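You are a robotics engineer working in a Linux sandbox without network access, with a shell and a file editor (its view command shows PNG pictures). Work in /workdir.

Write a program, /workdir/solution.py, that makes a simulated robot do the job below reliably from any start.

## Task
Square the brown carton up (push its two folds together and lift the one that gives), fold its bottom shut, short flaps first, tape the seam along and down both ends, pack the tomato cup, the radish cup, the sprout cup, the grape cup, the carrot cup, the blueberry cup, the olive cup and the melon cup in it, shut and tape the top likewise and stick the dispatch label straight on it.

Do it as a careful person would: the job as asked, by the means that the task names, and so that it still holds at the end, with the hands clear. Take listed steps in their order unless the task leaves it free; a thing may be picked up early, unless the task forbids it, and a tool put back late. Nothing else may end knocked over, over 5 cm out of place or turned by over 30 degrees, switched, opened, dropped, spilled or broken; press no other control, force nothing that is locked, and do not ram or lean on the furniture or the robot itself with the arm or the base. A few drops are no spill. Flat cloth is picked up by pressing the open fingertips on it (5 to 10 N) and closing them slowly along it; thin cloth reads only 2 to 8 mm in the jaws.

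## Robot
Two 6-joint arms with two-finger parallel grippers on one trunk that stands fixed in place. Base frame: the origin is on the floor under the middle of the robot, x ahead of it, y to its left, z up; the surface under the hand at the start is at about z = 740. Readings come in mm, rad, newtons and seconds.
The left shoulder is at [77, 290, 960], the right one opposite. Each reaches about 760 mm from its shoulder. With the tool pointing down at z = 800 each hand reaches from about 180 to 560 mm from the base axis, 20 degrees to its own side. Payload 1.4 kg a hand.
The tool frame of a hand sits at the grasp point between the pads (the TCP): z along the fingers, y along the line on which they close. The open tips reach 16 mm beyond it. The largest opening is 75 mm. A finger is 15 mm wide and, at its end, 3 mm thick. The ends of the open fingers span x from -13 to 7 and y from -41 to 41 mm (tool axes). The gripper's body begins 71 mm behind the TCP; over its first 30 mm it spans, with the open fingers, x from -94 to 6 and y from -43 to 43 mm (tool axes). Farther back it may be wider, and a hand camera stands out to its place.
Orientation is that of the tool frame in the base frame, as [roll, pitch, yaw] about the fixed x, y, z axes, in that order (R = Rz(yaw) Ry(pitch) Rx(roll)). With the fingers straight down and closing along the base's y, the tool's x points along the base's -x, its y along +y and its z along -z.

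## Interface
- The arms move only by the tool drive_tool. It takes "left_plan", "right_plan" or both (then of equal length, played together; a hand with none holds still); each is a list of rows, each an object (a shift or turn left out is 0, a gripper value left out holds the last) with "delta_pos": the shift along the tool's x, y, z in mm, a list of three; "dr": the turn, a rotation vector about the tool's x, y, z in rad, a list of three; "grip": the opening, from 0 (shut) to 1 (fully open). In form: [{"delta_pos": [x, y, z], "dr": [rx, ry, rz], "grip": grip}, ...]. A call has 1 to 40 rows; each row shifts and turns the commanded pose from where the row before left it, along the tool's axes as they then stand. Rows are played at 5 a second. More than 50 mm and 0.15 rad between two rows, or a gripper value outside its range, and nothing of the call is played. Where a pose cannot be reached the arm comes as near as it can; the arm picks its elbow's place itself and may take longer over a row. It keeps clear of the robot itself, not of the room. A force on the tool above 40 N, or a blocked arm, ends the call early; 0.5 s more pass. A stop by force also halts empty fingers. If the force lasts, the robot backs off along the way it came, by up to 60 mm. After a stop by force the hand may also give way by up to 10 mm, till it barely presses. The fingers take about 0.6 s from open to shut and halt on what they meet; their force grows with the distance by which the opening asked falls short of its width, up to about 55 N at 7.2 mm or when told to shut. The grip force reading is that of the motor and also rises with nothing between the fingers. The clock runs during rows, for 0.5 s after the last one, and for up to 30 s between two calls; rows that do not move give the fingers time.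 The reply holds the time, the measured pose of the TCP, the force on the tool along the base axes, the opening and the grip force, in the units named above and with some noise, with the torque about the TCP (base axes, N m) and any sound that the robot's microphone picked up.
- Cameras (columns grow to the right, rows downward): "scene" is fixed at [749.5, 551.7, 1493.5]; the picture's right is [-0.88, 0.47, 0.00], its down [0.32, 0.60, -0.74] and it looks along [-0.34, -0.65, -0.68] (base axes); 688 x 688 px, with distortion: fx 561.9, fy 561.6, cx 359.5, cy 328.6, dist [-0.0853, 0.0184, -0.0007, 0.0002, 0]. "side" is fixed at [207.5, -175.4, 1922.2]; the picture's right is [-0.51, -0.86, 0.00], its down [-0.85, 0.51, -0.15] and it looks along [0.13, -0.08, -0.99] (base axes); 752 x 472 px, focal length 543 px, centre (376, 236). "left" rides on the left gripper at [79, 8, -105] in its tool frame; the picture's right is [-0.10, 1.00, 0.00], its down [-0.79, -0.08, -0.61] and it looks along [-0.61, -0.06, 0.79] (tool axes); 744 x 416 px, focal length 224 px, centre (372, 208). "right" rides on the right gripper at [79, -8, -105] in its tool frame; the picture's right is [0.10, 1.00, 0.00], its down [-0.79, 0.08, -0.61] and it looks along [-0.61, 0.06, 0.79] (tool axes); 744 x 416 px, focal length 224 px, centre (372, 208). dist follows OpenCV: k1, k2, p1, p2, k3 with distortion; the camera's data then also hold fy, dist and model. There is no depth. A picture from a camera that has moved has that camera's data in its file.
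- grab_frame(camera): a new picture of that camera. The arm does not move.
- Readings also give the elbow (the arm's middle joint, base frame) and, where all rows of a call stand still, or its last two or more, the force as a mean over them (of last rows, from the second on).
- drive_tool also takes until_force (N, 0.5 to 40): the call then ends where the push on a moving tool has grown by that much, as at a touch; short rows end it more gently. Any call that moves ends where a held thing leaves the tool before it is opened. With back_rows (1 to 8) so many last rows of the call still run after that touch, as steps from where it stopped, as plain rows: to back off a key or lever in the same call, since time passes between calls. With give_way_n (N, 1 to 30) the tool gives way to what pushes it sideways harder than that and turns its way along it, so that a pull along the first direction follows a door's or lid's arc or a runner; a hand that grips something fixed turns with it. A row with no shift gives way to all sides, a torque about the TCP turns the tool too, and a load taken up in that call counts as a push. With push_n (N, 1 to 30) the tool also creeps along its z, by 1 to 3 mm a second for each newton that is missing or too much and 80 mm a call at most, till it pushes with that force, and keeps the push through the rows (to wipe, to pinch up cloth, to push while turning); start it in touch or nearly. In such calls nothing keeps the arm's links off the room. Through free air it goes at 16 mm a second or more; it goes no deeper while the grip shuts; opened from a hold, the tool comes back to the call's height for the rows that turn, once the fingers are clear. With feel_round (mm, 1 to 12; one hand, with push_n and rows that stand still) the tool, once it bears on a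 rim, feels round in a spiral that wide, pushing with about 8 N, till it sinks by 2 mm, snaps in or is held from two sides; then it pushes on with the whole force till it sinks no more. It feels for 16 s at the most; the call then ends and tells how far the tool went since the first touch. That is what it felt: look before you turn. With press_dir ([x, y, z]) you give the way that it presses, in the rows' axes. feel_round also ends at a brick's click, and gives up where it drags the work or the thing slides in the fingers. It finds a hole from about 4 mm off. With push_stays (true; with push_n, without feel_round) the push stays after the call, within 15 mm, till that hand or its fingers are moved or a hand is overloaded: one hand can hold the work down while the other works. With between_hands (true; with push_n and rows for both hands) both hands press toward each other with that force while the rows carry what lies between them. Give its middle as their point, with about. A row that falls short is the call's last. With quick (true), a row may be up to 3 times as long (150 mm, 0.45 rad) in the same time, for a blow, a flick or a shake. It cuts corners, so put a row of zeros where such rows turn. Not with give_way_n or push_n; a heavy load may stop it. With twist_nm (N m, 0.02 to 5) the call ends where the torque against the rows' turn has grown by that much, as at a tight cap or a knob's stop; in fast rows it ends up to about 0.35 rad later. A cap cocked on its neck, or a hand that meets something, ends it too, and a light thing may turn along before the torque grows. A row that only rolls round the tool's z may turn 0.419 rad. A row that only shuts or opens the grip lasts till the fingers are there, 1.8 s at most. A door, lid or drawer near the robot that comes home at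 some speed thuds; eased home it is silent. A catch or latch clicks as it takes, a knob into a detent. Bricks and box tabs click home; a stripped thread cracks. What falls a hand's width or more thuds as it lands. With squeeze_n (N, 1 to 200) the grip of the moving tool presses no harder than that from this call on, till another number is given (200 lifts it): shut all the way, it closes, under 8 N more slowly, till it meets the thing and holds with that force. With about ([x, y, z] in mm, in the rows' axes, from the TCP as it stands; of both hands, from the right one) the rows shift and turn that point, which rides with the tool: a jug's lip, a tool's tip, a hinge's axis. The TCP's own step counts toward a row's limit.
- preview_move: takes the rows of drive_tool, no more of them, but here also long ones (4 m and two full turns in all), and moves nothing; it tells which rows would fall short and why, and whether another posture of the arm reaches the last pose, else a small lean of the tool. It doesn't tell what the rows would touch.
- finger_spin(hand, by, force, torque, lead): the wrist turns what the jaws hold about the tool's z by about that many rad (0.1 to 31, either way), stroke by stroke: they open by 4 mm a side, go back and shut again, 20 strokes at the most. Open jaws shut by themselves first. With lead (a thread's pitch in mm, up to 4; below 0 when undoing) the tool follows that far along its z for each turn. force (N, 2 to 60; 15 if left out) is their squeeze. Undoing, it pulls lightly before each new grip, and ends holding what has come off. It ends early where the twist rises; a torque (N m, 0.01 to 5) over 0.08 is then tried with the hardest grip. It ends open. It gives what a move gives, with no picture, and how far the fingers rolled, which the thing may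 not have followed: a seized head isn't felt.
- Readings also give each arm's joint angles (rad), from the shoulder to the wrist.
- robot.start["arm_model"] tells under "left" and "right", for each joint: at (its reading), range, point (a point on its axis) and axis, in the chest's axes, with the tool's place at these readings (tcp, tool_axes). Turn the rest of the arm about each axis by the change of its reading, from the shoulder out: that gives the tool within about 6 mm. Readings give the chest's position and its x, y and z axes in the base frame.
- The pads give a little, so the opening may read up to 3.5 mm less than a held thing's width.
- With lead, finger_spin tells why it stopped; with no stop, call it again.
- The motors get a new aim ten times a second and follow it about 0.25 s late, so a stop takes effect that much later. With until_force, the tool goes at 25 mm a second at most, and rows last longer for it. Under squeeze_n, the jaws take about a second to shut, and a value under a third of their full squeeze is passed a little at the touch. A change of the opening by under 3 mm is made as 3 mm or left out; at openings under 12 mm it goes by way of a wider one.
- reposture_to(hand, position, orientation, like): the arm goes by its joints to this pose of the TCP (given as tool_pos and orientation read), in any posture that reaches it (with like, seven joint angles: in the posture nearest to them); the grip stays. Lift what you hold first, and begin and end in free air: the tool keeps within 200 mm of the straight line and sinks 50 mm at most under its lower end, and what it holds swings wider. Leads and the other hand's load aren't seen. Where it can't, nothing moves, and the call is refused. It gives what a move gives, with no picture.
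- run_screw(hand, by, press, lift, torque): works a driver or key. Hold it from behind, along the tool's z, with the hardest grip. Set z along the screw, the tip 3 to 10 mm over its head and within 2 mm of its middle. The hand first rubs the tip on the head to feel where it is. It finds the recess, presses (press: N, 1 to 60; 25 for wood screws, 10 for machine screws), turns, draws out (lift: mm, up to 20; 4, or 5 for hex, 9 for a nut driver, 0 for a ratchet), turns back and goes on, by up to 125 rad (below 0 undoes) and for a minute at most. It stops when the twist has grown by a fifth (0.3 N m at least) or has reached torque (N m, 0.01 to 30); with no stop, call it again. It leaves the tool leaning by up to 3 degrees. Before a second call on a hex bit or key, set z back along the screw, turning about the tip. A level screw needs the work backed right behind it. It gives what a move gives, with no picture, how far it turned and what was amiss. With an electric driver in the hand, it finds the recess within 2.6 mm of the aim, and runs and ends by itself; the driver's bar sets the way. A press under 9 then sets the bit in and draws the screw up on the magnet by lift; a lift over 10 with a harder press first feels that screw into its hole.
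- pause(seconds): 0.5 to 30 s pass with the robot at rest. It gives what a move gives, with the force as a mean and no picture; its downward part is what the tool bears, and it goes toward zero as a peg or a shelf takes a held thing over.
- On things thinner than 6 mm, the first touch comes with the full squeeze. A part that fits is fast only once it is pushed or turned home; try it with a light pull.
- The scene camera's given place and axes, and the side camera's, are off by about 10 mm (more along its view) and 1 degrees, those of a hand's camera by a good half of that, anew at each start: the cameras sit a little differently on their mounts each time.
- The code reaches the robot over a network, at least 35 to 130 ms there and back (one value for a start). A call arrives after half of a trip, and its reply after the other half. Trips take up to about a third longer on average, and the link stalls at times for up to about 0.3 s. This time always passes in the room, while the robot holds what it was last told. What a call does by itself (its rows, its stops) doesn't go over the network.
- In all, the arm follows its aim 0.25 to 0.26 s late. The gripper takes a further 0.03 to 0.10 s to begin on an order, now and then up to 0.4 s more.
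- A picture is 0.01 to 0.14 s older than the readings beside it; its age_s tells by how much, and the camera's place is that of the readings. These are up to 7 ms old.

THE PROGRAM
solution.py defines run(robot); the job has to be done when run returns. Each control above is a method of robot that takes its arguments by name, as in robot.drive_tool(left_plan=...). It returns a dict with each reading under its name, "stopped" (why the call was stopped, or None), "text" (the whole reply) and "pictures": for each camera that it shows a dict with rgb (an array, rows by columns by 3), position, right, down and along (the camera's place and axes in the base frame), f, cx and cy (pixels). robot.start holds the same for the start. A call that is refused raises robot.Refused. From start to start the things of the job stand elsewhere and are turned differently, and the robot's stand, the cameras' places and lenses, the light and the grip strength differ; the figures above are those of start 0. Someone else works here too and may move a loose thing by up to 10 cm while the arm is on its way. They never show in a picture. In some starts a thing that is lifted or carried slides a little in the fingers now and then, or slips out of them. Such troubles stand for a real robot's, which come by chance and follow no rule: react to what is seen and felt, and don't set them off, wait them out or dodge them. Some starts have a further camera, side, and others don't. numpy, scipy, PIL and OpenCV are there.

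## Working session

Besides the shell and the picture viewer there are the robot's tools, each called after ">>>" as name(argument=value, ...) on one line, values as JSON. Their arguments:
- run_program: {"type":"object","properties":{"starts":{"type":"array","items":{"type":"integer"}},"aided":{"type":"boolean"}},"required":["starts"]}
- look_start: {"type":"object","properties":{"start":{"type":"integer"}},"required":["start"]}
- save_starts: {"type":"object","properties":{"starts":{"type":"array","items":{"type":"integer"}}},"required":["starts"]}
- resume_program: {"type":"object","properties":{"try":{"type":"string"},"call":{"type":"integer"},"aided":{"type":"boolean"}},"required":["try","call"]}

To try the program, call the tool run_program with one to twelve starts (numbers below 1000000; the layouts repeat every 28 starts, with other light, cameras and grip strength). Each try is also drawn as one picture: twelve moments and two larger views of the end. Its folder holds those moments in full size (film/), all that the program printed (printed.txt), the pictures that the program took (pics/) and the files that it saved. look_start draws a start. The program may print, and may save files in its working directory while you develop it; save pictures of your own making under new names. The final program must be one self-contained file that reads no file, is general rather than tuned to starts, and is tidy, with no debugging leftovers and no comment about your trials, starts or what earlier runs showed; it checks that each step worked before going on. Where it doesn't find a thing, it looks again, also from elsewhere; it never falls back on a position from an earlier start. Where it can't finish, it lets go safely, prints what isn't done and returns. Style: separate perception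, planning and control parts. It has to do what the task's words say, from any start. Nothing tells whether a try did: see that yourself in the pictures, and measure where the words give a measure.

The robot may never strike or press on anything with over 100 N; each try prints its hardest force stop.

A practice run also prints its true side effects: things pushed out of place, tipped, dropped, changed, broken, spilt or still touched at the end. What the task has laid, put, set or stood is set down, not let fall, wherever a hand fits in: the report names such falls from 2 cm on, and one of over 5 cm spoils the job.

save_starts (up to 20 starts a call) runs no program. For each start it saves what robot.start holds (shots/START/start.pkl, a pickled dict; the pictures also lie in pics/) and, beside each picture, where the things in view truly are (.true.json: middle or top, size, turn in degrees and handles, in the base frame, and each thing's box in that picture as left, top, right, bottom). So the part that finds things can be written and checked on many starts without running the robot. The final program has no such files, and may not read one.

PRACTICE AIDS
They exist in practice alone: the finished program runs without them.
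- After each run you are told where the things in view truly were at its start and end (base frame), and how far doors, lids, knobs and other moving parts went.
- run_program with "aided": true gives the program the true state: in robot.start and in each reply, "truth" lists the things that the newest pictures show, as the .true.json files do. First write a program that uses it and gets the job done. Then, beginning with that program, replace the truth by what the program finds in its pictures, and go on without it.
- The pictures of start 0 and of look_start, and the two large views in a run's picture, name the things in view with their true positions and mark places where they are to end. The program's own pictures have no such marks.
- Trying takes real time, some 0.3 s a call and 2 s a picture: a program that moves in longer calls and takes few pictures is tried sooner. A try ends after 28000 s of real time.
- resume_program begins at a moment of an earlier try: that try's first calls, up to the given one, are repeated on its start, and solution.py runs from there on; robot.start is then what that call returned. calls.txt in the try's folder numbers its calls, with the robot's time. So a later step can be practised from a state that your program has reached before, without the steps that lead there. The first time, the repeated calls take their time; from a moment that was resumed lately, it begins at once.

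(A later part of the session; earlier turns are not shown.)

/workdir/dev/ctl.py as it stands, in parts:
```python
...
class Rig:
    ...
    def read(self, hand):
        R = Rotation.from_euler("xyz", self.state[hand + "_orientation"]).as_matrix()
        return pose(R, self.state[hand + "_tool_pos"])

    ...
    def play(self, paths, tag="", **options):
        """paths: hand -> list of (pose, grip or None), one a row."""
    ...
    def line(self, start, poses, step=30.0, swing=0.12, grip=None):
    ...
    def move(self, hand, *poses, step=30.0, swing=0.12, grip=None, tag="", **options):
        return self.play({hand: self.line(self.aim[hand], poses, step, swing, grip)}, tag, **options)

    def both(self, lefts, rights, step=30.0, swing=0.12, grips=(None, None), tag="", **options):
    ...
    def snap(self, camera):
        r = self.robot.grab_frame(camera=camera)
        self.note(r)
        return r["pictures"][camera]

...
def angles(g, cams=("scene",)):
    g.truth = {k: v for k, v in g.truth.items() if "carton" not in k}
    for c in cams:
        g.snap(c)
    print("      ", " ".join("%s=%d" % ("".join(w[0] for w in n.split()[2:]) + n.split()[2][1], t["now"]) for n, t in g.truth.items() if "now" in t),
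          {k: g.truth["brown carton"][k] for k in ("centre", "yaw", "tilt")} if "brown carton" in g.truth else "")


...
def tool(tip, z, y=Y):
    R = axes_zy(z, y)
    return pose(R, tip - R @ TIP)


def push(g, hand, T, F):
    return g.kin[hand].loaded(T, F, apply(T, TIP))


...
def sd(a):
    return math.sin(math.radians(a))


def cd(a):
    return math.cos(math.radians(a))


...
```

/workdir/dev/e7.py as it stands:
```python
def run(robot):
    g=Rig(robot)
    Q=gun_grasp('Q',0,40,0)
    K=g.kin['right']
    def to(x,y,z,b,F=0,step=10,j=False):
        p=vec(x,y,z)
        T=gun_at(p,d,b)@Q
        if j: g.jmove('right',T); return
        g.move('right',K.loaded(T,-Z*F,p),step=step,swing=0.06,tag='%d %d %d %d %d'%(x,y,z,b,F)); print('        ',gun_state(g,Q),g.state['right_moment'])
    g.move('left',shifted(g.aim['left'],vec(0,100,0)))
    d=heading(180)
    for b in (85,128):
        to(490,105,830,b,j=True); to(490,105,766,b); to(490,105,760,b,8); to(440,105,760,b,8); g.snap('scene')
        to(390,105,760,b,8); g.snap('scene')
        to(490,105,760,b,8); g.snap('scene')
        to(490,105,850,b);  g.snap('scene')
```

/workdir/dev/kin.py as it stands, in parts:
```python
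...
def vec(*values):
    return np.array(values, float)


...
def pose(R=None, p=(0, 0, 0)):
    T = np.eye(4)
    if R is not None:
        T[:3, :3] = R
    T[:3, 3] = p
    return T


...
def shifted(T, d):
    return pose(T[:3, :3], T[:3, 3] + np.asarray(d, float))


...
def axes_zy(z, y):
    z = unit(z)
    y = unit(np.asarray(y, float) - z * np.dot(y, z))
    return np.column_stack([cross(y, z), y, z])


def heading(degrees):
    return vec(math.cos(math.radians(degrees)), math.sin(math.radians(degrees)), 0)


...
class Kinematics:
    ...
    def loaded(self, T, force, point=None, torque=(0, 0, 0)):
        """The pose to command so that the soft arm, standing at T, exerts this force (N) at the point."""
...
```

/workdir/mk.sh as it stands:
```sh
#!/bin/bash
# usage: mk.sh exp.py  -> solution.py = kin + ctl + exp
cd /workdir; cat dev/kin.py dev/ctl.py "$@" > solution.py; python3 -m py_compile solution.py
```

View /workdir/tmp/m.png

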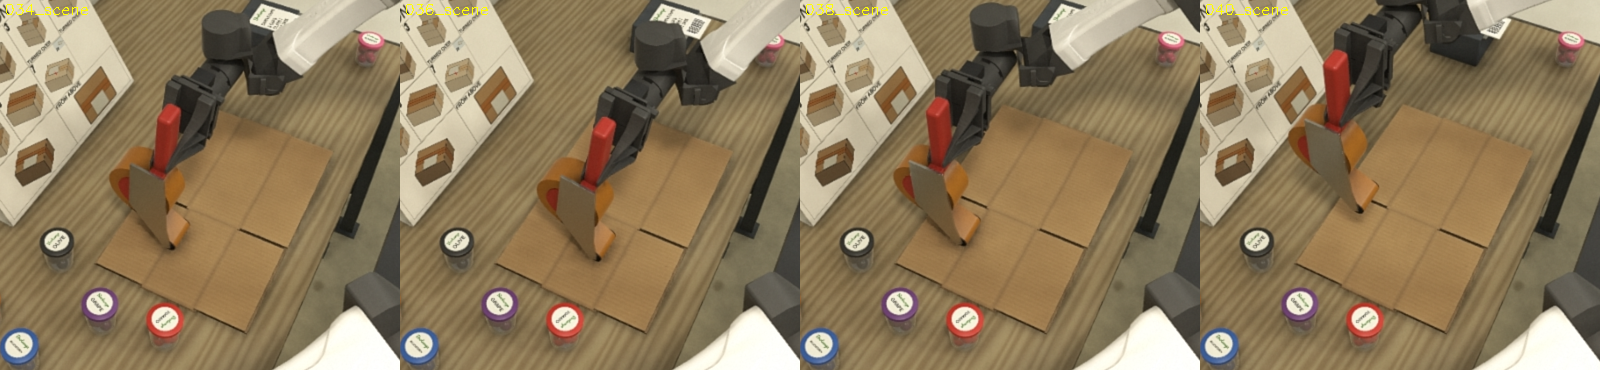

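```bash
cd /workdir; python3 - <<'EOF'
s=open('dev/e7.py').read()
i=s.index("    d=heading(180)")
s=s[:i]+'''    d=heading(165)
    b=128
    to(460,60,800,b,j=True); to(460,60,766,b); to(460,60,760,b,8); to(420,70,760,b,8); g.snap('scene')
    to(380,80,760,b,8); g.snap('scene')
    to(380,80,830,b);  g.snap('scene')
    b=25; d=heading(120)
    to(450,60,830,b,j=True); to(450,60,766,b); to(450,60,760,b,8); to(420,112,760,b,8); g.snap('scene')
    to(420,112,830,b);  g.snap('scene')
'''
open('dev/e7.py','w').write(s)
EOF
./mk.sh dev/e7.py
```

```text
(no output)
```

>>> resume_program(try="014_start11", call=20, aided=true)

```text
start 11: the program ran to its end; ended at 54 s after 17 calls; force stops 0; side effects: cup gun is still touched; picture: runs/021_start11/film.png
truly, at the start (base frame, mm): brown carton middle [435.0, 65.0, 742.0], turned -90.0 degrees; tomato cup middle [408.0, 251.0, 770.0], turned 72.0 degrees; brown carton inside top [393.0, 65.0, 828.0], turned -90.0 degrees; radish cup middle [323.0, -532.0, 770.0], turned 174.0 degrees; sprout cup middle [404.0, 373.0, 770.0], turned 97.0 degrees; grape cup middle [504.0, 273.0, 770.0], turned 157.0 degrees; carrot cup middle [660.0, 352.0, 770.0], turned 110.0 degrees; blueberry cup middle [569.0, 384.0, 770.0], turned 164.0 degrees; olive cup middle [620.0, 210.0, 770.0], turned -94.0 degrees; melon cup middle [778.0, 278.0, 770.0], turned -145.0 degrees; dispatch label middle [510.0, -475.0, 815.0], turned -90.0 degrees; brown carton back bottom flap middle [344.0, -105.0, 752.0], turned to 0.0 degrees (shut 90.0, open 0.0); brown carton front bottom flap middle [344.0, 65.0, 742.0], turned to 0.0 degrees (shut 90.0, open 0.0); brown carton left bottom flap middle [348.0, 105.0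, 749.0], turned to 0.0 degrees (shut 90.0, open 0.0); brown carton back wall middle [435.0, -105.0, 752.0], turned to 178.0 degrees (shut 90.0, open 0.0); brown carton left wall middle [435.0, 105.0, 749.0], turned to 2.0 degrees (shut 90.0, open 0.0)
truly, at the end (base frame, mm): brown carton middle [435.0, 65.0, 742.0], turned -90.0 degrees; tomato cup middle [408.0, 251.0, 770.0], turned 72.0 degrees; brown carton inside top [393.0, 65.0, 828.0], turned -90.0 degrees; radish cup middle [323.0, -532.0, 770.0], turned 174.0 degrees; sprout cup middle [404.0, 373.0, 770.0], turned 97.0 degrees; grape cup middle [504.0, 273.0, 770.0], turned 157.0 degrees; carrot cup middle [660.0, 352.0, 770.0], turned 110.0 degrees; blueberry cup middle [569.0, 384.0, 770.0], turned 164.0 degrees; olive cup middle [620.0, 210.0, 770.0], turned -94.0 degrees; melon cup middle [778.0, 278.0, 770.0], turned -145.0 degrees; dispatch label middle [510.0, -475.0, 815.0], turned -90.0 degrees; red tape gun middle [408.0, 147.0, 933.0], turned -66.0 degrees; brown carton left bottom flap middle [348.0, 105.0, 749.0], turned to 0.0 degrees (shut 90.0, open 0.0); brown carton left wall middle [435.0, 105.0, 749.0], turned to 2.0 degrees (shut 90.0, open 0.0); brown carton front bottom flap middle [344.0, 65.0, 742.0], turned to 0.0 degrees (shut 90.0, open 0.0); brown carton left top flap middle [522.0, 105.0, 748.0], turned to 0.3 degrees (shut 90.0, open 0.0)
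truly, parts that move: brown carton back bottom flap turns from 90 (shut) to 0 (open) degrees: 0 at the start, 0 to 0 on the way, 0 at the end; brown carton front bottom flap turns from 90 (shut) to 0 (open) degrees: 0 at the start, 0 to 0 on the way, 0 at the end; brown carton left bottom flap turns from 90 (shut) to 0 (open) degrees: 0 at the start, 0 to 0 on the way, 0 at the end; brown carton back wall turns from 90 (shut) to 0 (open) degrees: 178 at the start, 178 to 178 on the way, 178 at the end; brown carton left wall turns from 90 (shut) to 0 (open) degrees: 2 at the start, 2 to 2 on the way, 2 at the end; brown carton back top flap turns from 90 (shut) to 0 (open) degrees: 0 at the start, 0 to 0.4 on the way, 0.4 at the end; brown carton front top flap turns from 90 (shut) to 0 (open) degrees: 0 at the start, 0 to 0 on the way, 0 at the end; brown carton left top flap turns from 90 (shut) to 0 (open) degrees: 0 at the start, 0 to 0.3 on the way, 0.3 at the end
 31.4            L p[223 604 974] e[ 0.5 -0.2  1. ] a0.4 F[-4 -5 -2] o75.1  
 35.0            R p[612  16 938] e[ 6.7 -4.5 11.7] a2.5 F[-4 -1 -2] o21.8  
 36.5 460 60 766 128 0 R p[613  15 903] e[ 7.9 -5.8 10.9] a2.1 F[-12  -2   0] o21.8  
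         roller [471.  54. 774.] beta 127 [0.0, -0.03, -0.05]
 37.5 460 60 760 128 8 R p[614  16 899] e[ 7.1 -3.5 25.8] a4.2 F[-6 -1  8] o21.8  
         roller [472.  54. 769.] beta 126 [0.39, 0.96, -0.03]
 39.1 420 70 760 128 8 R p[576  25 899] e[ 8.6 -4.5 26. ] a4.1 F[6 2 4] o21.8  
         roller [434.  65. 769.] beta 126 [0.37, 1.15, 0.13]
 40.9 380 80 760 128 8 R p[536  35 900] e[ 8.6 -3.8 26.6] a4.0 F[7 2 4] o21.8  
         roller [394.  76. 769.] beta 126 [0.39, 1.08, 0.09]
 43.4 380 80 830 128 0 R p[532  36 960] e[ 6.4 -5.2  4. ] a2.4 F[ 2  0 -8] o21.8  
         roller [390.  73. 829.] beta 126 [-0.01, -0.22, -0.07]
 47.5            R p[380 195 947] e[ 7.9 -0.9 -1.6] a0.5 F[-1 -1 -2] o21.8  
 49.5 450 60 766 25 0 R p[381 193 882] e[ 9.7 -2.8 -1.9] a0.6 F[-2 -2 -1] o21.8  
         roller [459.  56. 765.] beta 25 [0.22, 0.17, 0.01]
 50.8 450 60 760 25 8 R p[382 192 876] e[12.5 -2.2 18.2] a6.2 F[-1 -1  4] o21.8  right hand out of reach, approached as far as the arm can: row 3 (row 3: the arm would meet the robot's body; short by 7.0 mm and 0.017 rad)
         roller [459.  55. 759.] beta 25 [-0.38, -0.2, -0.01]
 51.6 420 112 760 25 8 R p[382 192 876] e[ 42.  -54.6  16.2] a6.3 F[-2 -2  3] o21.8  right hand out of reach, approached as far as the arm can: row 1 (row 1: the arm would meet the robot's body; short by 9.0 mm and 0.0 rad)
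         roller [459.  55. 759.] beta 25 [-0.43, -0.16, -0.06]
 54.1 420 112 830 25 0 R p[378 195 948] e[ 36.8 -52.4   0.2] a1.5 F[ 0  1 -8] o21.8  
         roller [458.  57. 834.] beta 23 [0.42, 0.13, 0.02]
```

```bash
cd /workdir; python3 mont.py 21 scene 5 0.9 -8: 200,180,600,550
```

```text
runs/021_start11 5 (333, 1800, 3)
```

View /workdir/tmp/m.png

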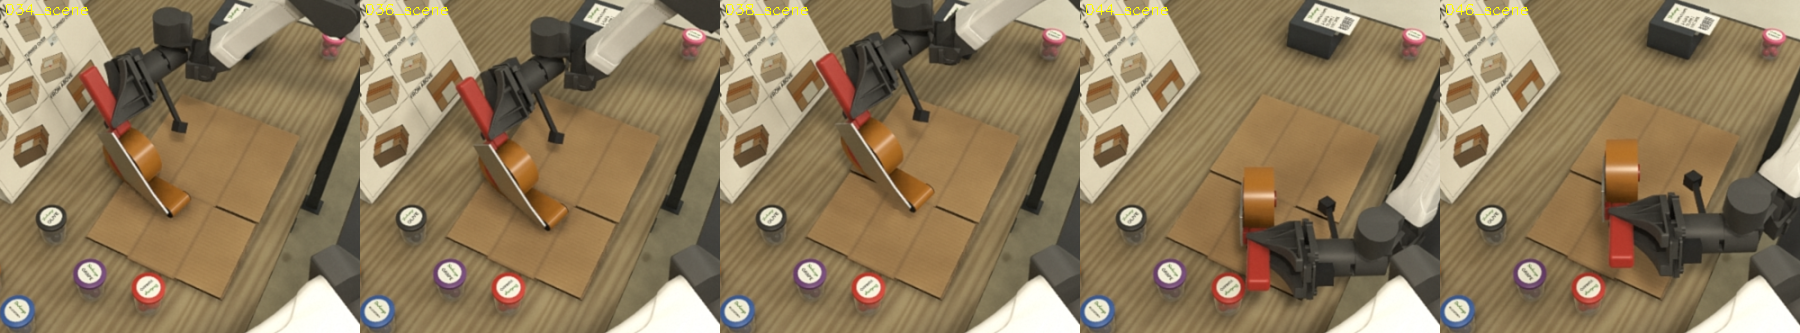

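```bash
cd /workdir
cat > dev/e8.py <<'EOF'
def run(robot):
    g=Rig(robot)
    c,ex,ey=vec(435,65,740),-Y,X
    A=c-125*ex; B=c+125*ex; C=B+170*ex
    t=lambda p,tilt: tool(p,ex*sd(tilt)-Z*cd(tilt))
    def cr(p,tau,w,F=(0,0,0)):
        R=axes_zy(-ex*sd(tau)-Z*cd(tau),-ex)
        T=pose(R,p-R@vec(-3,-w/2,16))
        return g.kin['right'].loaded(T,F,p)
    g.verbose=False
    g.both([t(A-ex*10+Z*150,5)],[cr(C+ex*12+Z*150,18,75)],grips=(0,1))
    g.both([t(A-ex*10+Z*15,5),t(A-ex*10+Z*0,5)],[cr(C+ex*12+Z*15,18,75),cr(C+ex*12+Z*1,18,75)])
    g.verbose=True
    g.both([push(g,'left',t(A-ex*3,8),ex*5)],[cr(C+Z,18,75,-ex*5)],step=5)
    for F,z in ((15,8),(26,15),(26,45)):
        g.both([push(g,'left',t(A+ex*3,8),ex*F)],[cr(C-ex*8+Z*z,20,75,-ex*F)],step=5,tag='F%d'%F)
    angles(g)
    A0=A.copy()
    for th,sh,tl,F,tau,r in ((30,0,8,12,25,160),(45,30,10,8,30,152),(60,90,20,6,35,145),(75,150,25,4,35,140),(90,165,35,3,35,135)):
        A=A0+ex*sh; B=A+250*ex
        P=B+r*(ex*cd(th)+Z*sd(th))
        g.play({'left':g.line(g.aim['left'],[push(g,'left',t(A+Z*(3 if th<50 else 10),tl),ex*F)],12),'right':g.line(g.aim['right'],[cr(P,tau,75,-ex*F)],12)},'th%d'%th) if 0 else g.both([push(g,'left',t(A+Z*(3 if th<50 else 10),tl),ex*F)],[cr(P,tau,75,-ex*F)],step=12,tag='th%d'%th)
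        angles(g)
    def cradle(th,F,w=75):
        tau=min(35,(180-th)*0.42)
        a=w*sd(tau)/sd(th)
        return cr(B+(170-a)*(ex*cd(th)+Z*sd(th)),tau,w,F)
    g.move('right',cradle(97,-ex*3-Z*10),step=8,tag='97'); angles(g)
    g.move('left',t(A-ex*30+Z*20,35),t(A-ex*150+Z*200,20))
    angles(g)
    for th,F in ((110,8),(125,5),(140,3),(150,3)):
        g.move('right',cradle(th,-ex*1.5-Z*F),step=10,tag='%d'%th); angles(g)
    g.move('right',*[cradle(th,Z*0) for th in (140,125,110,95)],step=15); angles(g)
    g.move('right',shifted(cradle(85,Z*0),Z*30+ex*30),shifted(cradle(85,Z*0),Z*70+ex*70),step=15); angles(g)
    g.snap('side')
EOF
./mk.sh dev/e8.py
```

```text
(no output)
```

>>> run_program(starts=[11], aided=true)

```text
start 11: the program ran to its end; ended at 37 s after 34 calls; force stops 0; side effects: none; picture: runs/022_start11/film.png
truly, at the start (base frame, mm): brown carton middle [435.0, 65.0, 742.0], turned -90.0 degrees; tomato cup middle [408.0, 251.0, 770.0], turned 72.0 degrees; brown carton inside top [393.0, 65.0, 828.0], turned -90.0 degrees; radish cup middle [323.0, -532.0, 770.0], turned 174.0 degrees; sprout cup middle [404.0, 373.0, 770.0], turned 97.0 degrees; grape cup middle [504.0, 273.0, 770.0], turned 157.0 degrees; carrot cup middle [660.0, 352.0, 770.0], turned 110.0 degrees; blueberry cup middle [569.0, 384.0, 770.0], turned 164.0 degrees; olive cup middle [620.0, 210.0, 770.0], turned -94.0 degrees; melon cup middle [778.0, 278.0, 770.0], turned -145.0 degrees; dispatch label middle [510.0, -475.0, 815.0], turned -90.0 degrees; brown carton back bottom flap middle [344.0, -105.0, 752.0], turned to 0.0 degrees (shut 90.0, open 0.0); brown carton front bottom flap middle [344.0, 65.0, 742.0], turned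 to 0.0 degrees (shut 90.0, open 0.0); brown carton left bottom flap middle [348.0, 105.0, 749.0], turned to 0.0 degrees (shut 90.0, open 0.0); brown carton back wall middle [435.0, -105.0, 752.0], turned to 178.0 degrees (shut 90.0, open 0.0); brown carton left wall middle [435.0, 105.0, 749.0], turned to 2.0 degrees (shut 90.0, open 0.0)
truly, at the end (base frame, mm): brown carton middle [429.0, 108.0, 742.0], turned -89.0 degrees; tomato cup middle [408.0, 255.0, 770.0], turned 72.0 degrees; brown carton inside top [386.0, 107.0, 829.0], turned -89.0 degrees; radish cup middle [323.0, -532.0, 770.0], turned 174.0 degrees; sprout cup middle [404.0, 373.0, 770.0], turned 97.0 degrees; grape cup middle [504.0, 273.0, 770.0], turned 157.0 degrees; carrot cup middle [660.0, 352.0, 770.0], turned 110.0 degrees; blueberry cup middle [569.0, 384.0, 770.0], turned 164.0 degrees; olive cup middle [620.0, 210.0, 770.0], turned -94.0 degrees; melon cup middle [778.0, 278.0, 770.0], turned -145.0 degrees; dispatch label middle [510.0, -475.0, 815.0], turned -90.0 degrees; brown carton left wall middle [428.0, 148.0, 749.0], turned to 2.0 degrees (shut 90.0, open 0.0); red tape gun middle [454.0, -348.0, 769.0], turned 7.0 degrees; brown carton left top flap middle [515.0, 150.0, 748.0], turned to 0.5 degrees (shut 90.0, open 0.0); brown carton left bottom flap middle [340.0, 146.0, 748.0], turned to 0.3 degrees (shut 90.0, open 0.0); brown carton front top flap middle [520.0, 110.0, 742.0], turned to -0.1 degrees (shut 90.0, open 0.0)
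truly, parts that move: brown carton back bottom flap turns from 90 (shut) to 0 (open) degrees: 0 at the start, 0 to 0.4 on the way, 0.4 at the end; brown carton front bottom flap turns from 90 (shut) to 0 (open) degrees: 0 at the start, 0 to 0 on the way, 0 at the end; brown carton left bottom flap turns from 90 (shut) to 0 (open) degrees: 0 at the start, 0 to 0.3 on the way, 0.3 at the end; brown carton back wall turns from 90 (shut) to 0 (open) degrees: 178 at the start, 177.8 to 178 on the way, 178 at the end; brown carton left wall turns from 90 (shut) to 0 (open) degrees: 2 at the start, 2 to 2.2 on the way, 2 at the end; brown carton left top flap turns from 90 (shut) to 0 (open) degrees: 0 at the start, 0 to 0.7 on the way, 0.5 at the end; brown carton back top flap turns from 90 (shut) to 0 (open) degrees: 0 at the start, 0 to 0.5 on the way, 0.5 at the end; brown carton front top flap turns from 90 (shut) to 0 (open) degrees: -0.1 at the start, -0.1 to -0.1 on the way, -0.1 at the end
      lwe=2 bwa=177 lbfe=0 ltfe=0 bbfa=0 {'centre': [438.0, 73.0, 765.0], 'yaw': -91.0, 'tilt': 10}
 16.4 th45       L p[436 175 757] e[ 0.4 35.9 -6.6] a9.6 F[-4 14 -2] o0.0 R p[ 429 -183  875] e[ -2.5 -29.6 -15.4] a9.7 F[  0 -10   0] o75.1  
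       lwe=2 bwa=177 lbfe=0 ltfe=0 bbfa=0 {'centre': [437.0, 62.0, 774.0], 'yaw': -91.0, 'tilt': 15}
 18.2 th60       L p[434 110 762] e[-0.4 21.2 -9.1] a6.4 F[ 2  6 -3] o0.0 R p[ 429 -198  902] e[ -1.9 -10.7  -6.8] a3.7 F[ 3 -6  1] o75.1  
       bwa=177 lwe=2 bbfa=0 btfa=0 lbfe=0 {'centre': [436.0, 1.0, 797.0], 'yaw': -91.0, 'tilt': 24}
 19.9 th75       L p[431  72 758] e[ -2.7  36.  -11.3] a9.3 F[-6 17  6] o0.0 R p[ 434 -225  910] e[ 2.6 -9.6 -5.3] a3.0 F[ 3 -6  1] o75.1  
       bwa=177 lwe=2 btfa=0 bbfa=0 lbfe=0 {'centre': [435.0, -31.0, 797.0], 'yaw': -90.0, 'tilt': 26}
 21.1 th90       L p[430  73 756] e[ -3.1  45.2 -11. ] a12.3 F[ 6 22 22] o0.0 R p[ 437 -221  906] e[  5.5 -24.9  -8. ] a7.1 F[  6 -19   8] o75.1  
       bwa=177 lwe=2 btfa=0 bbfa=0 lbfe=0 {'centre': [436.0, -30.0, 798.0], 'yaw': -90.0, 'tilt': 27}
 22.5 97         R p[ 440 -227  887] e[  4.5 -38.1  -5.2] a9.4 F[  3 -29  18] o75.1  
       bwa=178 lwe=2 btfa=0 bbfa=0 lbfe=0 {'centre': [437.0, -32.0, 795.0], 'yaw': -90.0, 'tilt': 25}
 25.2            L p[432 180 955] e[ 0.  -0.4 -0.3] a0.4 F[-1 -2 -3] o0.0  heard: thud
       bwa=177 btfa=0 bbfa=0 lwe=2 {'centre': [429.0, 37.0, 785.0], 'yaw': -89.0, 'tilt': 20}
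 26.8 110        R p[ 434 -158  888] e[-0.4 -0.7  0.1] a0.5 F[-6 -1 -1] o75.1  
       bwa=177 btfa=0 bbfa=0 lwe=2 ltfe=0 {'centre': [429.0, 84.0, 779.0], 'yaw': -89.0, 'tilt': 17}
 28.5 125        R p[ 432 -118  877] e[-1.1  0.4  0.6] a0.4 F[ 0 -1  1] o75.1  
       bwa=178 btfa=0 bbfa=0 lwe=2 ltfe=0 {'centre': [429.0, 108.0, 742.0], 'yaw': -89.0, 'tilt': 0}
 30.2 140        R p[432 -85 853] e[-1.8  0.7  0.6] a0.4 F[-4 -2  2] o75.1  
       bwa=178 btfa=0 bbfa=0 lwe=2 ltfe=0 {'centre': [429.0, 108.0, 742.0], 'yaw': -89.0, 'tilt': 0}
 31.5 150        R p[434 -67 832] e[0.3 1.3 0.4] a0.3 F[4 0 1] o75.1  
       bwa=178 btfa=0 bbfa=0 lwe=2 ftfr=0 {'centre': [429.0, 108.0, 742.0], 'yaw': -89.0, 'tilt': 0}
 34.7            R p[ 432 -193  900] e[ 0.2 -0.4 -0.5] a0.5 F[0 0 0] o75.1  
       bwa=178 lwe=2 bbfa=0 btfa=0 {'centre': [429.0, 108.0, 742.0], 'yaw': -89.0, 'tilt': 0}
 37.2            R p[ 431 -285  971] e[-1.2 -0.1 -0.1] a0.3 F[-2  1 -2] o75.1  
       lwe=2 ltfe=0 lbfe=0 ftfr=0 {'centre': [429.0, 108.0, 742.0], 'yaw': -89.0, 'tilt': 0}
```

```bash
cd /workdir; head -12 runs/022_start11/printed.txt | cut -c1-200;  python3 mont.py 22 scene 5 0.8 : 200,180,620,600
```

```text
  7.0            L p[433 189 757] e[-0.6  8.2 -1.1] a2.3 F[-4  3  1] o0.0 R p[ 432 -192  770] e[-1.2 -7.1 -1.6] a1.7 F[-7 -4  1] o75.1  
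  9.2 F15        L p[434 183 757] e[-2.7 38.2 -8.7] a10.4 F[ 7 15  2] o0.0 R p[ 430 -188  776] e[ -3.  -36.6 -16.6] a10.9 F[  6 -14  -2] o75.1  
 11.4 F26        L p[436 180 757] e[ -2.7  65.1 -20.3] a18.6 F[ 8 23  1] o0.0 R p[ 429 -185  783] e[ -2.7 -60.5 -32.2] a18.9 F[  6 -23  -2] o75.1  
 13.2 F26        L p[436 180 757] e[ -2.8  65.1 -20.4] a18.6 F[ 6 23  0] o0.0 R p[ 430 -184  813] e[ -1.7 -59.1 -32.1] a19.0 F[  3 -22  -1] o75.1  
       lwe=2 bwa=178 lbfe=0 ltfe=0 bbfa=0 {'centre': [437.0, 66.0, 754.0], 'yaw': -91.0, 'tilt': 6}
 14.9 th30       L p[438 190 759] e[ 1.7 32.8 -7.3] a9.2 F[-5 14 -1] o0.0 R p[ 430 -178  846] e[ -2.6 -37.5 -18.7] a11.8 F[  2 -12   0] o75.1  
       lwe=2 bwa=177 lbfe=0 ltfe=0 bbfa=0 {'centre': [438.0, 73.0, 765.0], 'yaw': -91.0, 'tilt': 10}
 16.4 th45       L p[436 175 757] e[ 0.4 35.9 -6.6] a9.6 F[-4 14 -2] o0.0 R p[ 429 -183  875] e[ -2.5 -29.6 -15.4] a9.7 F[  0 -10   0] o75.1  
       lwe=2 bwa=177 lbfe=0 ltfe=0 bbfa=0 {'centre': [437.0, 62.0, 774.0], 'yaw': -91.0, 'tilt': 15}
 18.2 th60       L p[434 110 762] e[-0.4 21.2 -9.1] a6.4 F[ 2  6 -3] o0.0 R p[ 429 -198  902] e[ -1.9 -10.7  -6.8] a3.7 F[ 3 -6  1] o75.1  
       bwa=177 lwe=2 bbfa=0 btfa=0 lbfe=0 {'centre': [436.0, 1.0, 797.0], 'yaw': -91.0, 'tilt': 24}
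 19.9 th75       L p[431  72 758] e[ -2.7  36.  -11.3] a9.3 F[-6 17  6] o0.0 R p[ 434 -225  910] e[ 2.6 -9.6 -5.3] a3.0 F[ 3 -6  1] o75.1  
runs/022_start11 14 (1008, 1680, 3)
```

View /workdir/tmp/m.png

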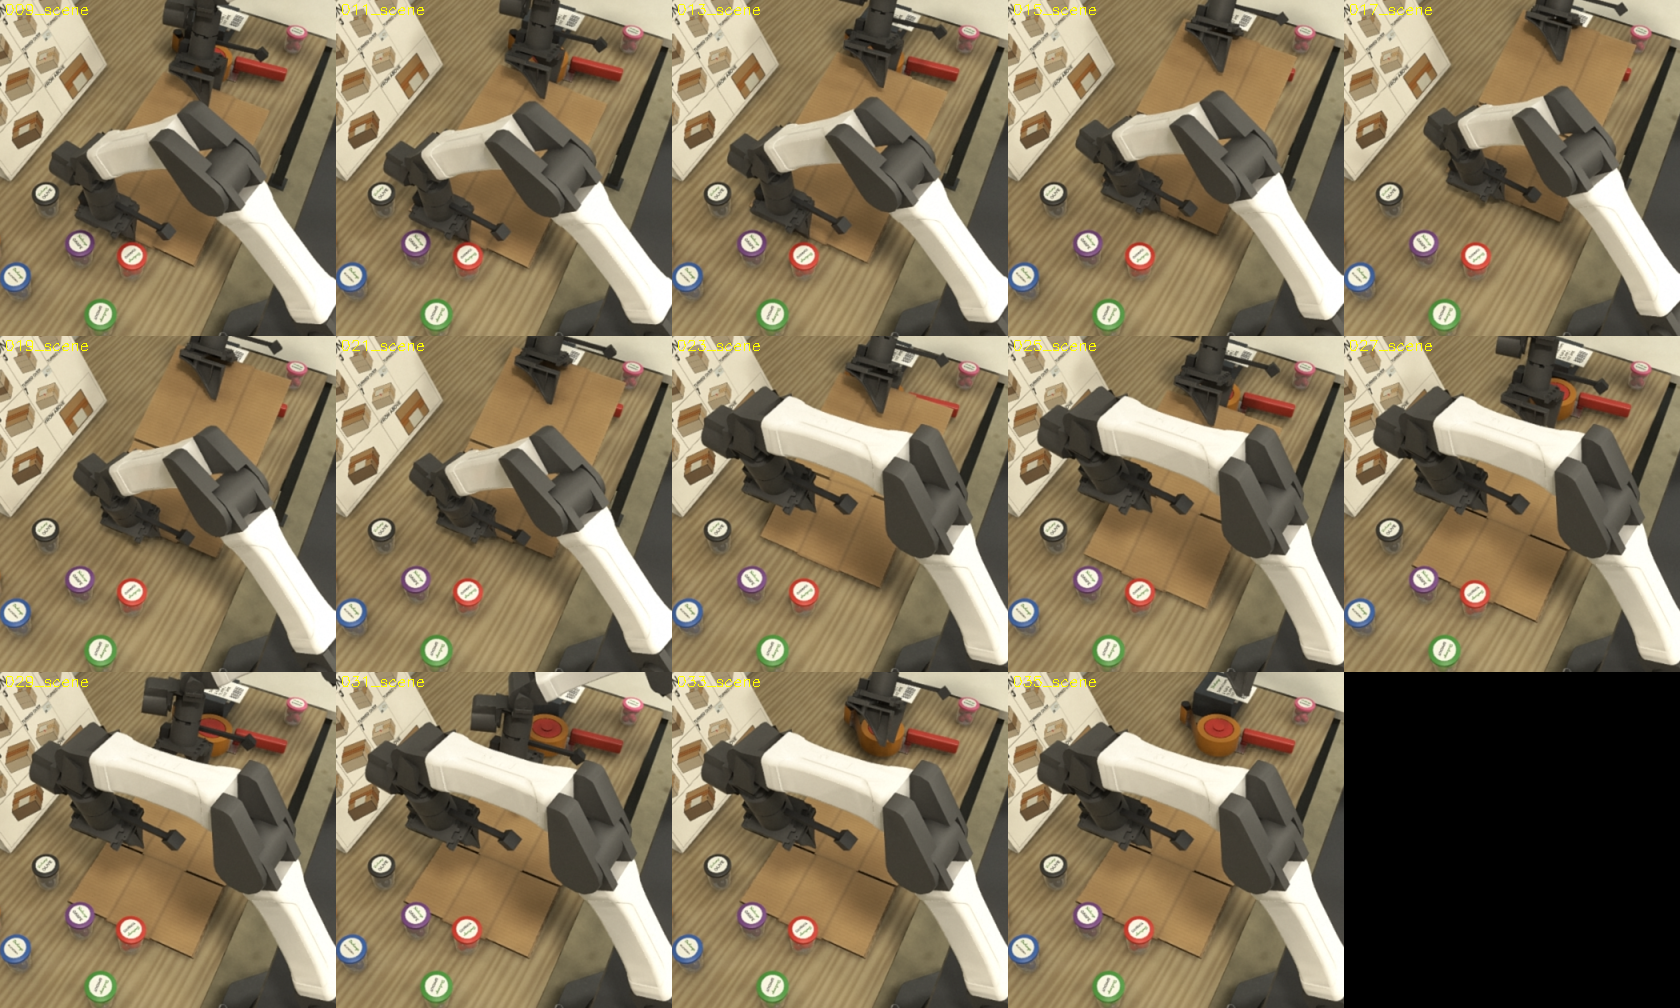

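```bash
cd /workdir; cat > dev/e8.py <<'EOF'
def run(robot):
    g=Rig(robot)
    c,ex,ey=vec(435,65,740),-Y,X
    A=c-125*ex; B=c+125*ex; C=B+170*ex
    t=lambda p,tilt: tool(p,ex*sd(tilt)-Z*cd(tilt))
    def cr(p,tau,w,F=(0,0,0)):
        R=axes_zy(-ex*sd(tau)-Z*cd(tau),-ex)
        T=pose(R,p-R@vec(-3,-w/2,16))
        return g.kin['right'].loaded(T,F,p)
    g.verbose=False
    g.both([t(A-ex*10+Z*150,5)],[t(C+ex*12+Z*150,-5)],grips=(0,0))
    g.both([t(A-ex*10+Z*15,5),t(A-ex*10+Z*0,5)],[t(C+ex*12+Z*15,-5),t(C+ex*12+Z*0,-5)])
    g.verbose=True
    g.both([push(g,'left',t(A-ex*3,8),ex*5)],[push(g,'right',t(C+ex*3,-8),-ex*5)],step=5)
    for F,z in ((15,10),(28,15),(28,45)):
        g.both([push(g,'left',t(A+ex*3,8),ex*F)],[push(g,'right',t(C-ex*5+Z*z,-8),-ex*F)],step=5,tag='F%d'%F)
    angles(g)
    A0=A.copy()
    def arc(th,sh,tl,F):
        A=A0+ex*sh; B=A+250*ex
        P=B+(170 if th<35 and F>5 else 158)*(ex*cd(th)+Z*sd(th))
        g.both([push(g,'left',t(A+Z*(3 if th<50 and F>5 else 12),tl),ex*F)],[push(g,'right',t(P,-15 if F>5 else -35),-ex*F)],step=12,tag='th%d'%th)
        return A,B
    for a in ((30,0,8,12),(45,20,10,10),(60,70,20,9),(75,120,25,8),(90,165,35,7),(105,165,40,6)):
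        A,B=arc(*a)
    angles(g)
    for th in (80,55,30):
        arc(th,165,40,0)
    angles(g)
    g.move('right',shifted(g.aim['right'],ex*40),shifted(g.aim['right'],ex*50+Z*40),grip=None); angles(g)
    g.snap('side')
EOF
./mk.sh dev/e8.py
```

```text
(no output)
```

>>> run_program(starts=[11], aided=true)

```text
start 11: the program ran to its end; ended at 30 s after 21 calls; force stops 0; side effects: none; picture: runs/023_start11/film.png
truly, at the start (base frame, mm): brown carton middle [435.0, 65.0, 742.0], turned -90.0 degrees; tomato cup middle [408.0, 251.0, 770.0], turned 72.0 degrees; brown carton inside top [393.0, 65.0, 828.0], turned -90.0 degrees; radish cup middle [323.0, -532.0, 770.0], turned 174.0 degrees; sprout cup middle [404.0, 373.0, 770.0], turned 97.0 degrees; grape cup middle [504.0, 273.0, 770.0], turned 157.0 degrees; carrot cup middle [660.0, 352.0, 770.0], turned 110.0 degrees; blueberry cup middle [569.0, 384.0, 770.0], turned 164.0 degrees; olive cup middle [620.0, 210.0, 770.0], turned -94.0 degrees; melon cup middle [778.0, 278.0, 770.0], turned -145.0 degrees; dispatch label middle [510.0, -475.0, 815.0], turned -90.0 degrees; brown carton back bottom flap middle [344.0, -105.0, 752.0], turned to 0.0 degrees (shut 90.0, open 0.0); brown carton front bottom flap middle [344.0, 65.0, 742.0], turned to 0.0 degrees (shut 90.0, open 0.0); brown carton left bottom flap middle [348.0, 105.0, 749.0], turned to 0.0 degrees (shut 90.0, open 0.0); brown carton back wall middle [435.0, -105.0, 752.0], turned to 178.0 degrees (shut 90.0, open 0.0); brown carton left wall middle [435.0, 105.0, 749.0], turned to 2.0 degrees (shut 90.0, open 0.0)
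truly, at the end (base frame, mm): brown carton middle [436.0, -95.0, 742.0], turned -90.0 degrees; tomato cup middle [364.0, 320.0, 770.0], turned 76.0 degrees; brown carton inside top [394.0, -95.0, 828.0], turned -90.0 degrees; radish cup middle [323.0, -532.0, 770.0], turned 174.0 degrees; sprout cup middle [404.0, 373.0, 770.0], turned 97.0 degrees; grape cup middle [504.0, 273.0, 770.0], turned 157.0 degrees; carrot cup middle [660.0, 352.0, 770.0], turned 110.0 degrees; blueberry cup middle [569.0, 384.0, 770.0], turned 164.0 degrees; olive cup middle [620.0, 210.0, 770.0], turned -94.0 degrees; melon cup middle [778.0, 278.0, 770.0], turned -145.0 degrees; dispatch label middle [510.0, -475.0, 815.0], turned -90.0 degrees; brown carton left wall middle [436.0, -26.0, 808.0], turned to 47.6 degrees (shut 90.0, open 0.0); brown carton left bottom flap middle [349.0, -25.0, 808.0], turned to 0.0 degrees (shut 90.0, open 0.0); brown carton left top flap middle [524.0, -27.0, 807.0], turned to 1.4 degrees (shut 90.0, open 0.0); red tape gun middle [454.0, -341.0, 769.0], turned 10.0 degrees; label feeder middle [536.0, -475.0, 777.0], turned -90.0 degrees
truly, parts that move: brown carton back bottom flap turns from 90 (shut) to 0 (open) degrees: 0 at the start, 0 to 0 on the way, 0 at the end; brown carton front bottom flap turns from 90 (shut) to 0 (open) degrees: 0 at the start, 0 to 0 on the way, 0 at the end; brown carton left bottom flap turns from 90 (shut) to 0 (open) degrees: 0 at the start, 0 to 0 on the way, 0 at the end; brown carton back wall turns from 90 (shut) to 0 (open) degrees: 178 at the start, 67.8 to 178 on the way, 67.8 at the end; brown carton left wall turns from 90 (shut) to 0 (open) degrees: 2 at the start, 2 to 112.3 on the way, 47.6 at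 the end; brown carton left top flap turns from 90 (shut) to 0 (open) degrees: 0 at the start, 0 to 2.5 on the way, 1.4 at the end; brown carton right bottom flap turns from 90 (shut) to 0 (open) degrees: -0 at the start, -0 to -0 on the way, -0 at the end; brown carton right top flap turns from 90 (shut) to 0 (open) degrees: -0 at the start, -0 to -0 on the way, -0 at the end
  6.8            L p[434 188 758] e[ 0.1  7.4 -0.5] a1.9 F[2 1 1] o0.0 R p[ 433 -230  757] e[-0.2 -9.4 -0.8] a2.4 F[-1 -3  2] o0.0  
  9.2 F15        L p[433 185 757] e[-3.8 40.1 -9. ] a11.1 F[-4 17  1] o0.0 R p[ 432 -223  765] e[ -2.9 -38.6 -10.1] a10.4 F[  1 -16  -2] o0.0  
 11.4 F28        L p[435 181 757] e[ -4.3  72.  -23.2] a20.5 F[-3 27  0] o0.0 R p[ 432 -218  773] e[ -3.  -69.4 -21.1] a19.7 F[  3 -26   0] o0.0  
 13.2 F28        L p[435 180 757] e[ -3.7  71.2 -23.2] a20.5 F[-2 27  1] o0.0 R p[ 431 -215  801] e[ -3.1 -65.9 -22.5] a19.5 F[  0 -23   2] o0.0  
       lwe=16 lbfe=0 ltfe=0 bwa=163 {'centre': [435.0, 67.0, 742.0], 'yaw': -90.0, 'tilt': 0}
 14.9 th30       L p[436 187 758] e[ 0.4 30.  -7.9] a8.5 F[ 4  8 -2] o0.0 R p[ 430 -205  841] e[ -3.4 -26.2  -9.1] a8.0 F[ -3 -10   2] o0.0  
 16.2 th45       L p[436 177 758] e[-0.1 33.7 -6.9] a9.1 F[ 2 12  1] o0.0 R p[ 429 -192  869] e[ -4.5 -24.1  -5.6] a6.3 F[  0 -10   4] o0.0  
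 17.6 th60       L p[434 115 769] e[-1.2 13.7 -7. ] a4.0 F[-3  3 -1] o0.0 R p[ 429 -198  897] e[-3.9 -9.9 -2.2] a2.8 F[-3 -3  0] o0.0  
 19.0 th75       L p[434  64 772] e[-0.7  8.3 -4.2] a2.4 F[-4  3  1] o0.0 R p[ 432 -207  912] e[-0.5 -3.8 -2.3] a1.0 F[ 0 -1 -1] o0.0  
 20.4 th90       L p[434  27 771] e[ 0.5  7.7 -4. ] a2.1 F[-5  4  2] o0.0 R p[ 432 -213  916] e[-0.7 -2.8 -2.9] a0.7 F[ 1  0 -2] o0.0  
 21.8 th105      L p[434  30 768] e[ 1.5  6.  -3.8] a1.9 F[-4  4  0] o0.0 R p[ 429 -181  910] e[-4.4 -9.3 -2. ] a2.0 F[-4 -5  0] o0.0  
       lwe=112 rbfi=0 rtfi=0 lbfe=0 ltfe=2 {'centre': [436.0, -105.0, 756.0], 'yaw': -91.0, 'tilt': 2}
 24.2 th80       L p[433  36 764] e[ 1.4  0.6 -0.3] a0.2 F[0 0 1] o0.0 R p[ 432 -264  908] e[-0.1 -2.4 -0.9] a0.8 F[-4  1 -1] o0.0  
 26.1 th55       L p[433  36 764] e[ 1.4  0.6 -0.5] a0.1 F[-1  1  1] o0.0 R p[ 434 -325  882] e[ 1.5 -0.5 -0.7] a0.5 F[-7  3 -1] o0.0  
 27.9 th30       L p[433  36 764] e[ 1.4  0.6 -0.5] a0.1 F[-2  0  1] o0.0 R p[ 433 -369  834] e[0.9 1.7 1.8] a0.6 F[-6  3  1] o0.0  
       lwe=47 lbfe=0 ltfe=1 rbfi=0 {'centre': [436.0, -95.0, 742.0], 'yaw': -90.0, 'tilt': 0}
   !! slack right  -0.0 [0.22, 0.16, 0.08, -0.0]
 29.6            R p[ 438 -422  867] e[ 5.7 -0.9 -4.7] a1.7 F[-1  2 -2] o0.0  
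       lwe=47 lbfe=0 ltfe=1 {'centre': [436.0, -95.0, 742.0], 'yaw': -90.0, 'tilt': 0}
```

View /workdir/runs/023_start11/film.png

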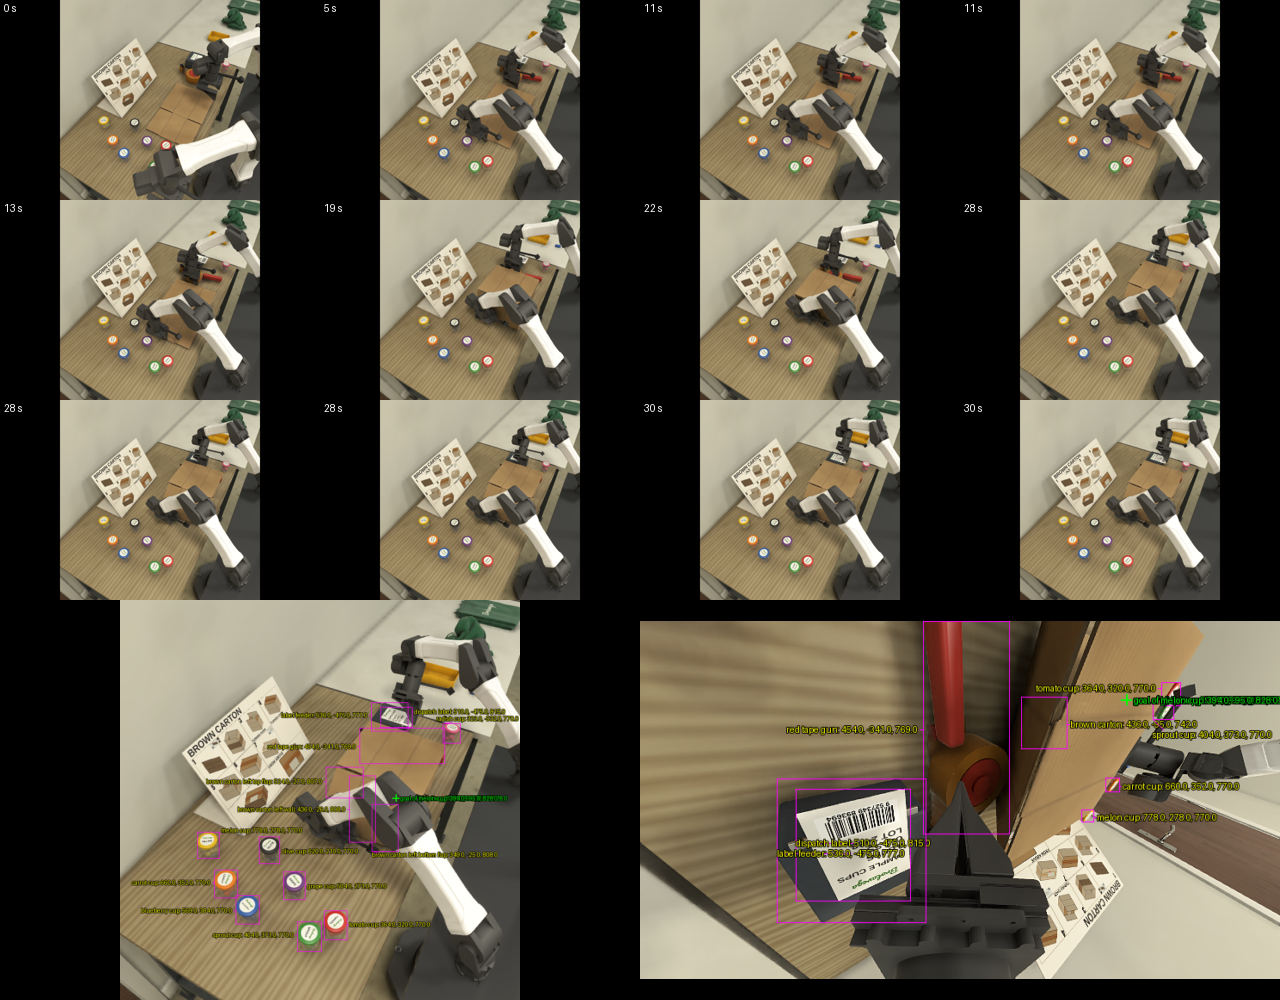

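```bash
cd /workdir; cut -c1-100 runs/023_start11/calls.txt; ls runs/023_start11 runs/023_start11/film
```

```text
1 3.2 s drive_tool
2 5.1 s drive_tool
3 6.8 s drive_tool
4 9.2 s drive_tool
5 11.4 s drive_tool
6 13.2 s drive_tool
7 13.3 s grab_frame
8 14.9 s drive_tool
9 16.2 s drive_tool
10 17.6 s drive_tool
11 19.0 s drive_tool
12 20.4 s drive_tool
13 21.8 s drive_tool
14 21.9 s grab_frame
15 24.2 s drive_tool
16 26.1 s drive_tool
17 27.9 s drive_tool
18 28.0 s grab_frame
19 29.6 s drive_tool
20 29.7 s grab_frame
21 29.8 s grab_frame
runs/023_start11:
calls.txt
film
film.png
log.txt
pics
printed.txt
solution.py

runs/023_start11/film:
00_0s.png
01_5s.png
02_11s.png
03_11s.png
04_13s.png
05_19s.png
06_22s.png
07_28s.png
08_28s.png
09_28s.png
10_30s.png
11_30s.png
```

```bash
cd /workdir; cat > dev/e9.py <<'EOF'
def run(robot):
    g=Rig(robot)
    c,ex,ey=vec(436,-95,740),-Y,X
    A=c-125*ex; B=c+125*ex
    t=lambda p,tilt: tool(p,ex*sd(tilt)-Z*cd(tilt))
    def cr(p,tau,w,F=(0,0,0)):
        R=axes_zy(-ex*sd(tau)-Z*cd(tau),-ex)
        T=pose(R,p-R@vec(-3,-w/2,16))
        return g.kin['right'].loaded(T,F,p)
    def on(th,r,tau,F=(0,0,0)): return cr(B+r*(ex*cd(th)+Z*sd(th)),tau,75,F)
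    g.move('right',shifted(on(40,170,50),ex*30+Z*20),grip=1)
    g.move('right',on(40,145,50),step=15)
    def cradle(th,F,w=75):
        tau=min(45,(180-th)*0.45)
        a=w*sd(tau)/sd(th)
        return cr(B+(170-a)*(ex*cd(th)+Z*sd(th)),tau,w,F)
    for th in (55,70):
        g.move('right',on(th,130,48,-ex*2),step=12,tag='%d'%th)
    angles(g)
    g.move('right',cradle(85,-ex*2-Z*2),step=10,tag='85')
    g.move('right',cradle(97,-ex*2-Z*10),step=8,tag='97'); angles(g)
    g.move('left',t(A-ex*30+Z*20,40),t(A-ex*190+Z*200,20))
    angles(g)
    for th,F in ((110,8),(125,5),(140,3),(150,3)):
        g.move('right',cradle(th,-ex*1.5-Z*F),step=10,tag='%d'%th); angles(g)
    g.move('right',*[cradle(th,Z*0) for th in (140,125,110,95)],step=15); angles(g)
    g.move('right',shifted(cradle(85,Z*0),Z*30+ex*30),shifted(cradle(85,Z*0),Z*70+ex*70),step=15); angles(g)
    g.snap('side')
EOF
./mk.sh dev/e9.py
```

```text
(no output)
```

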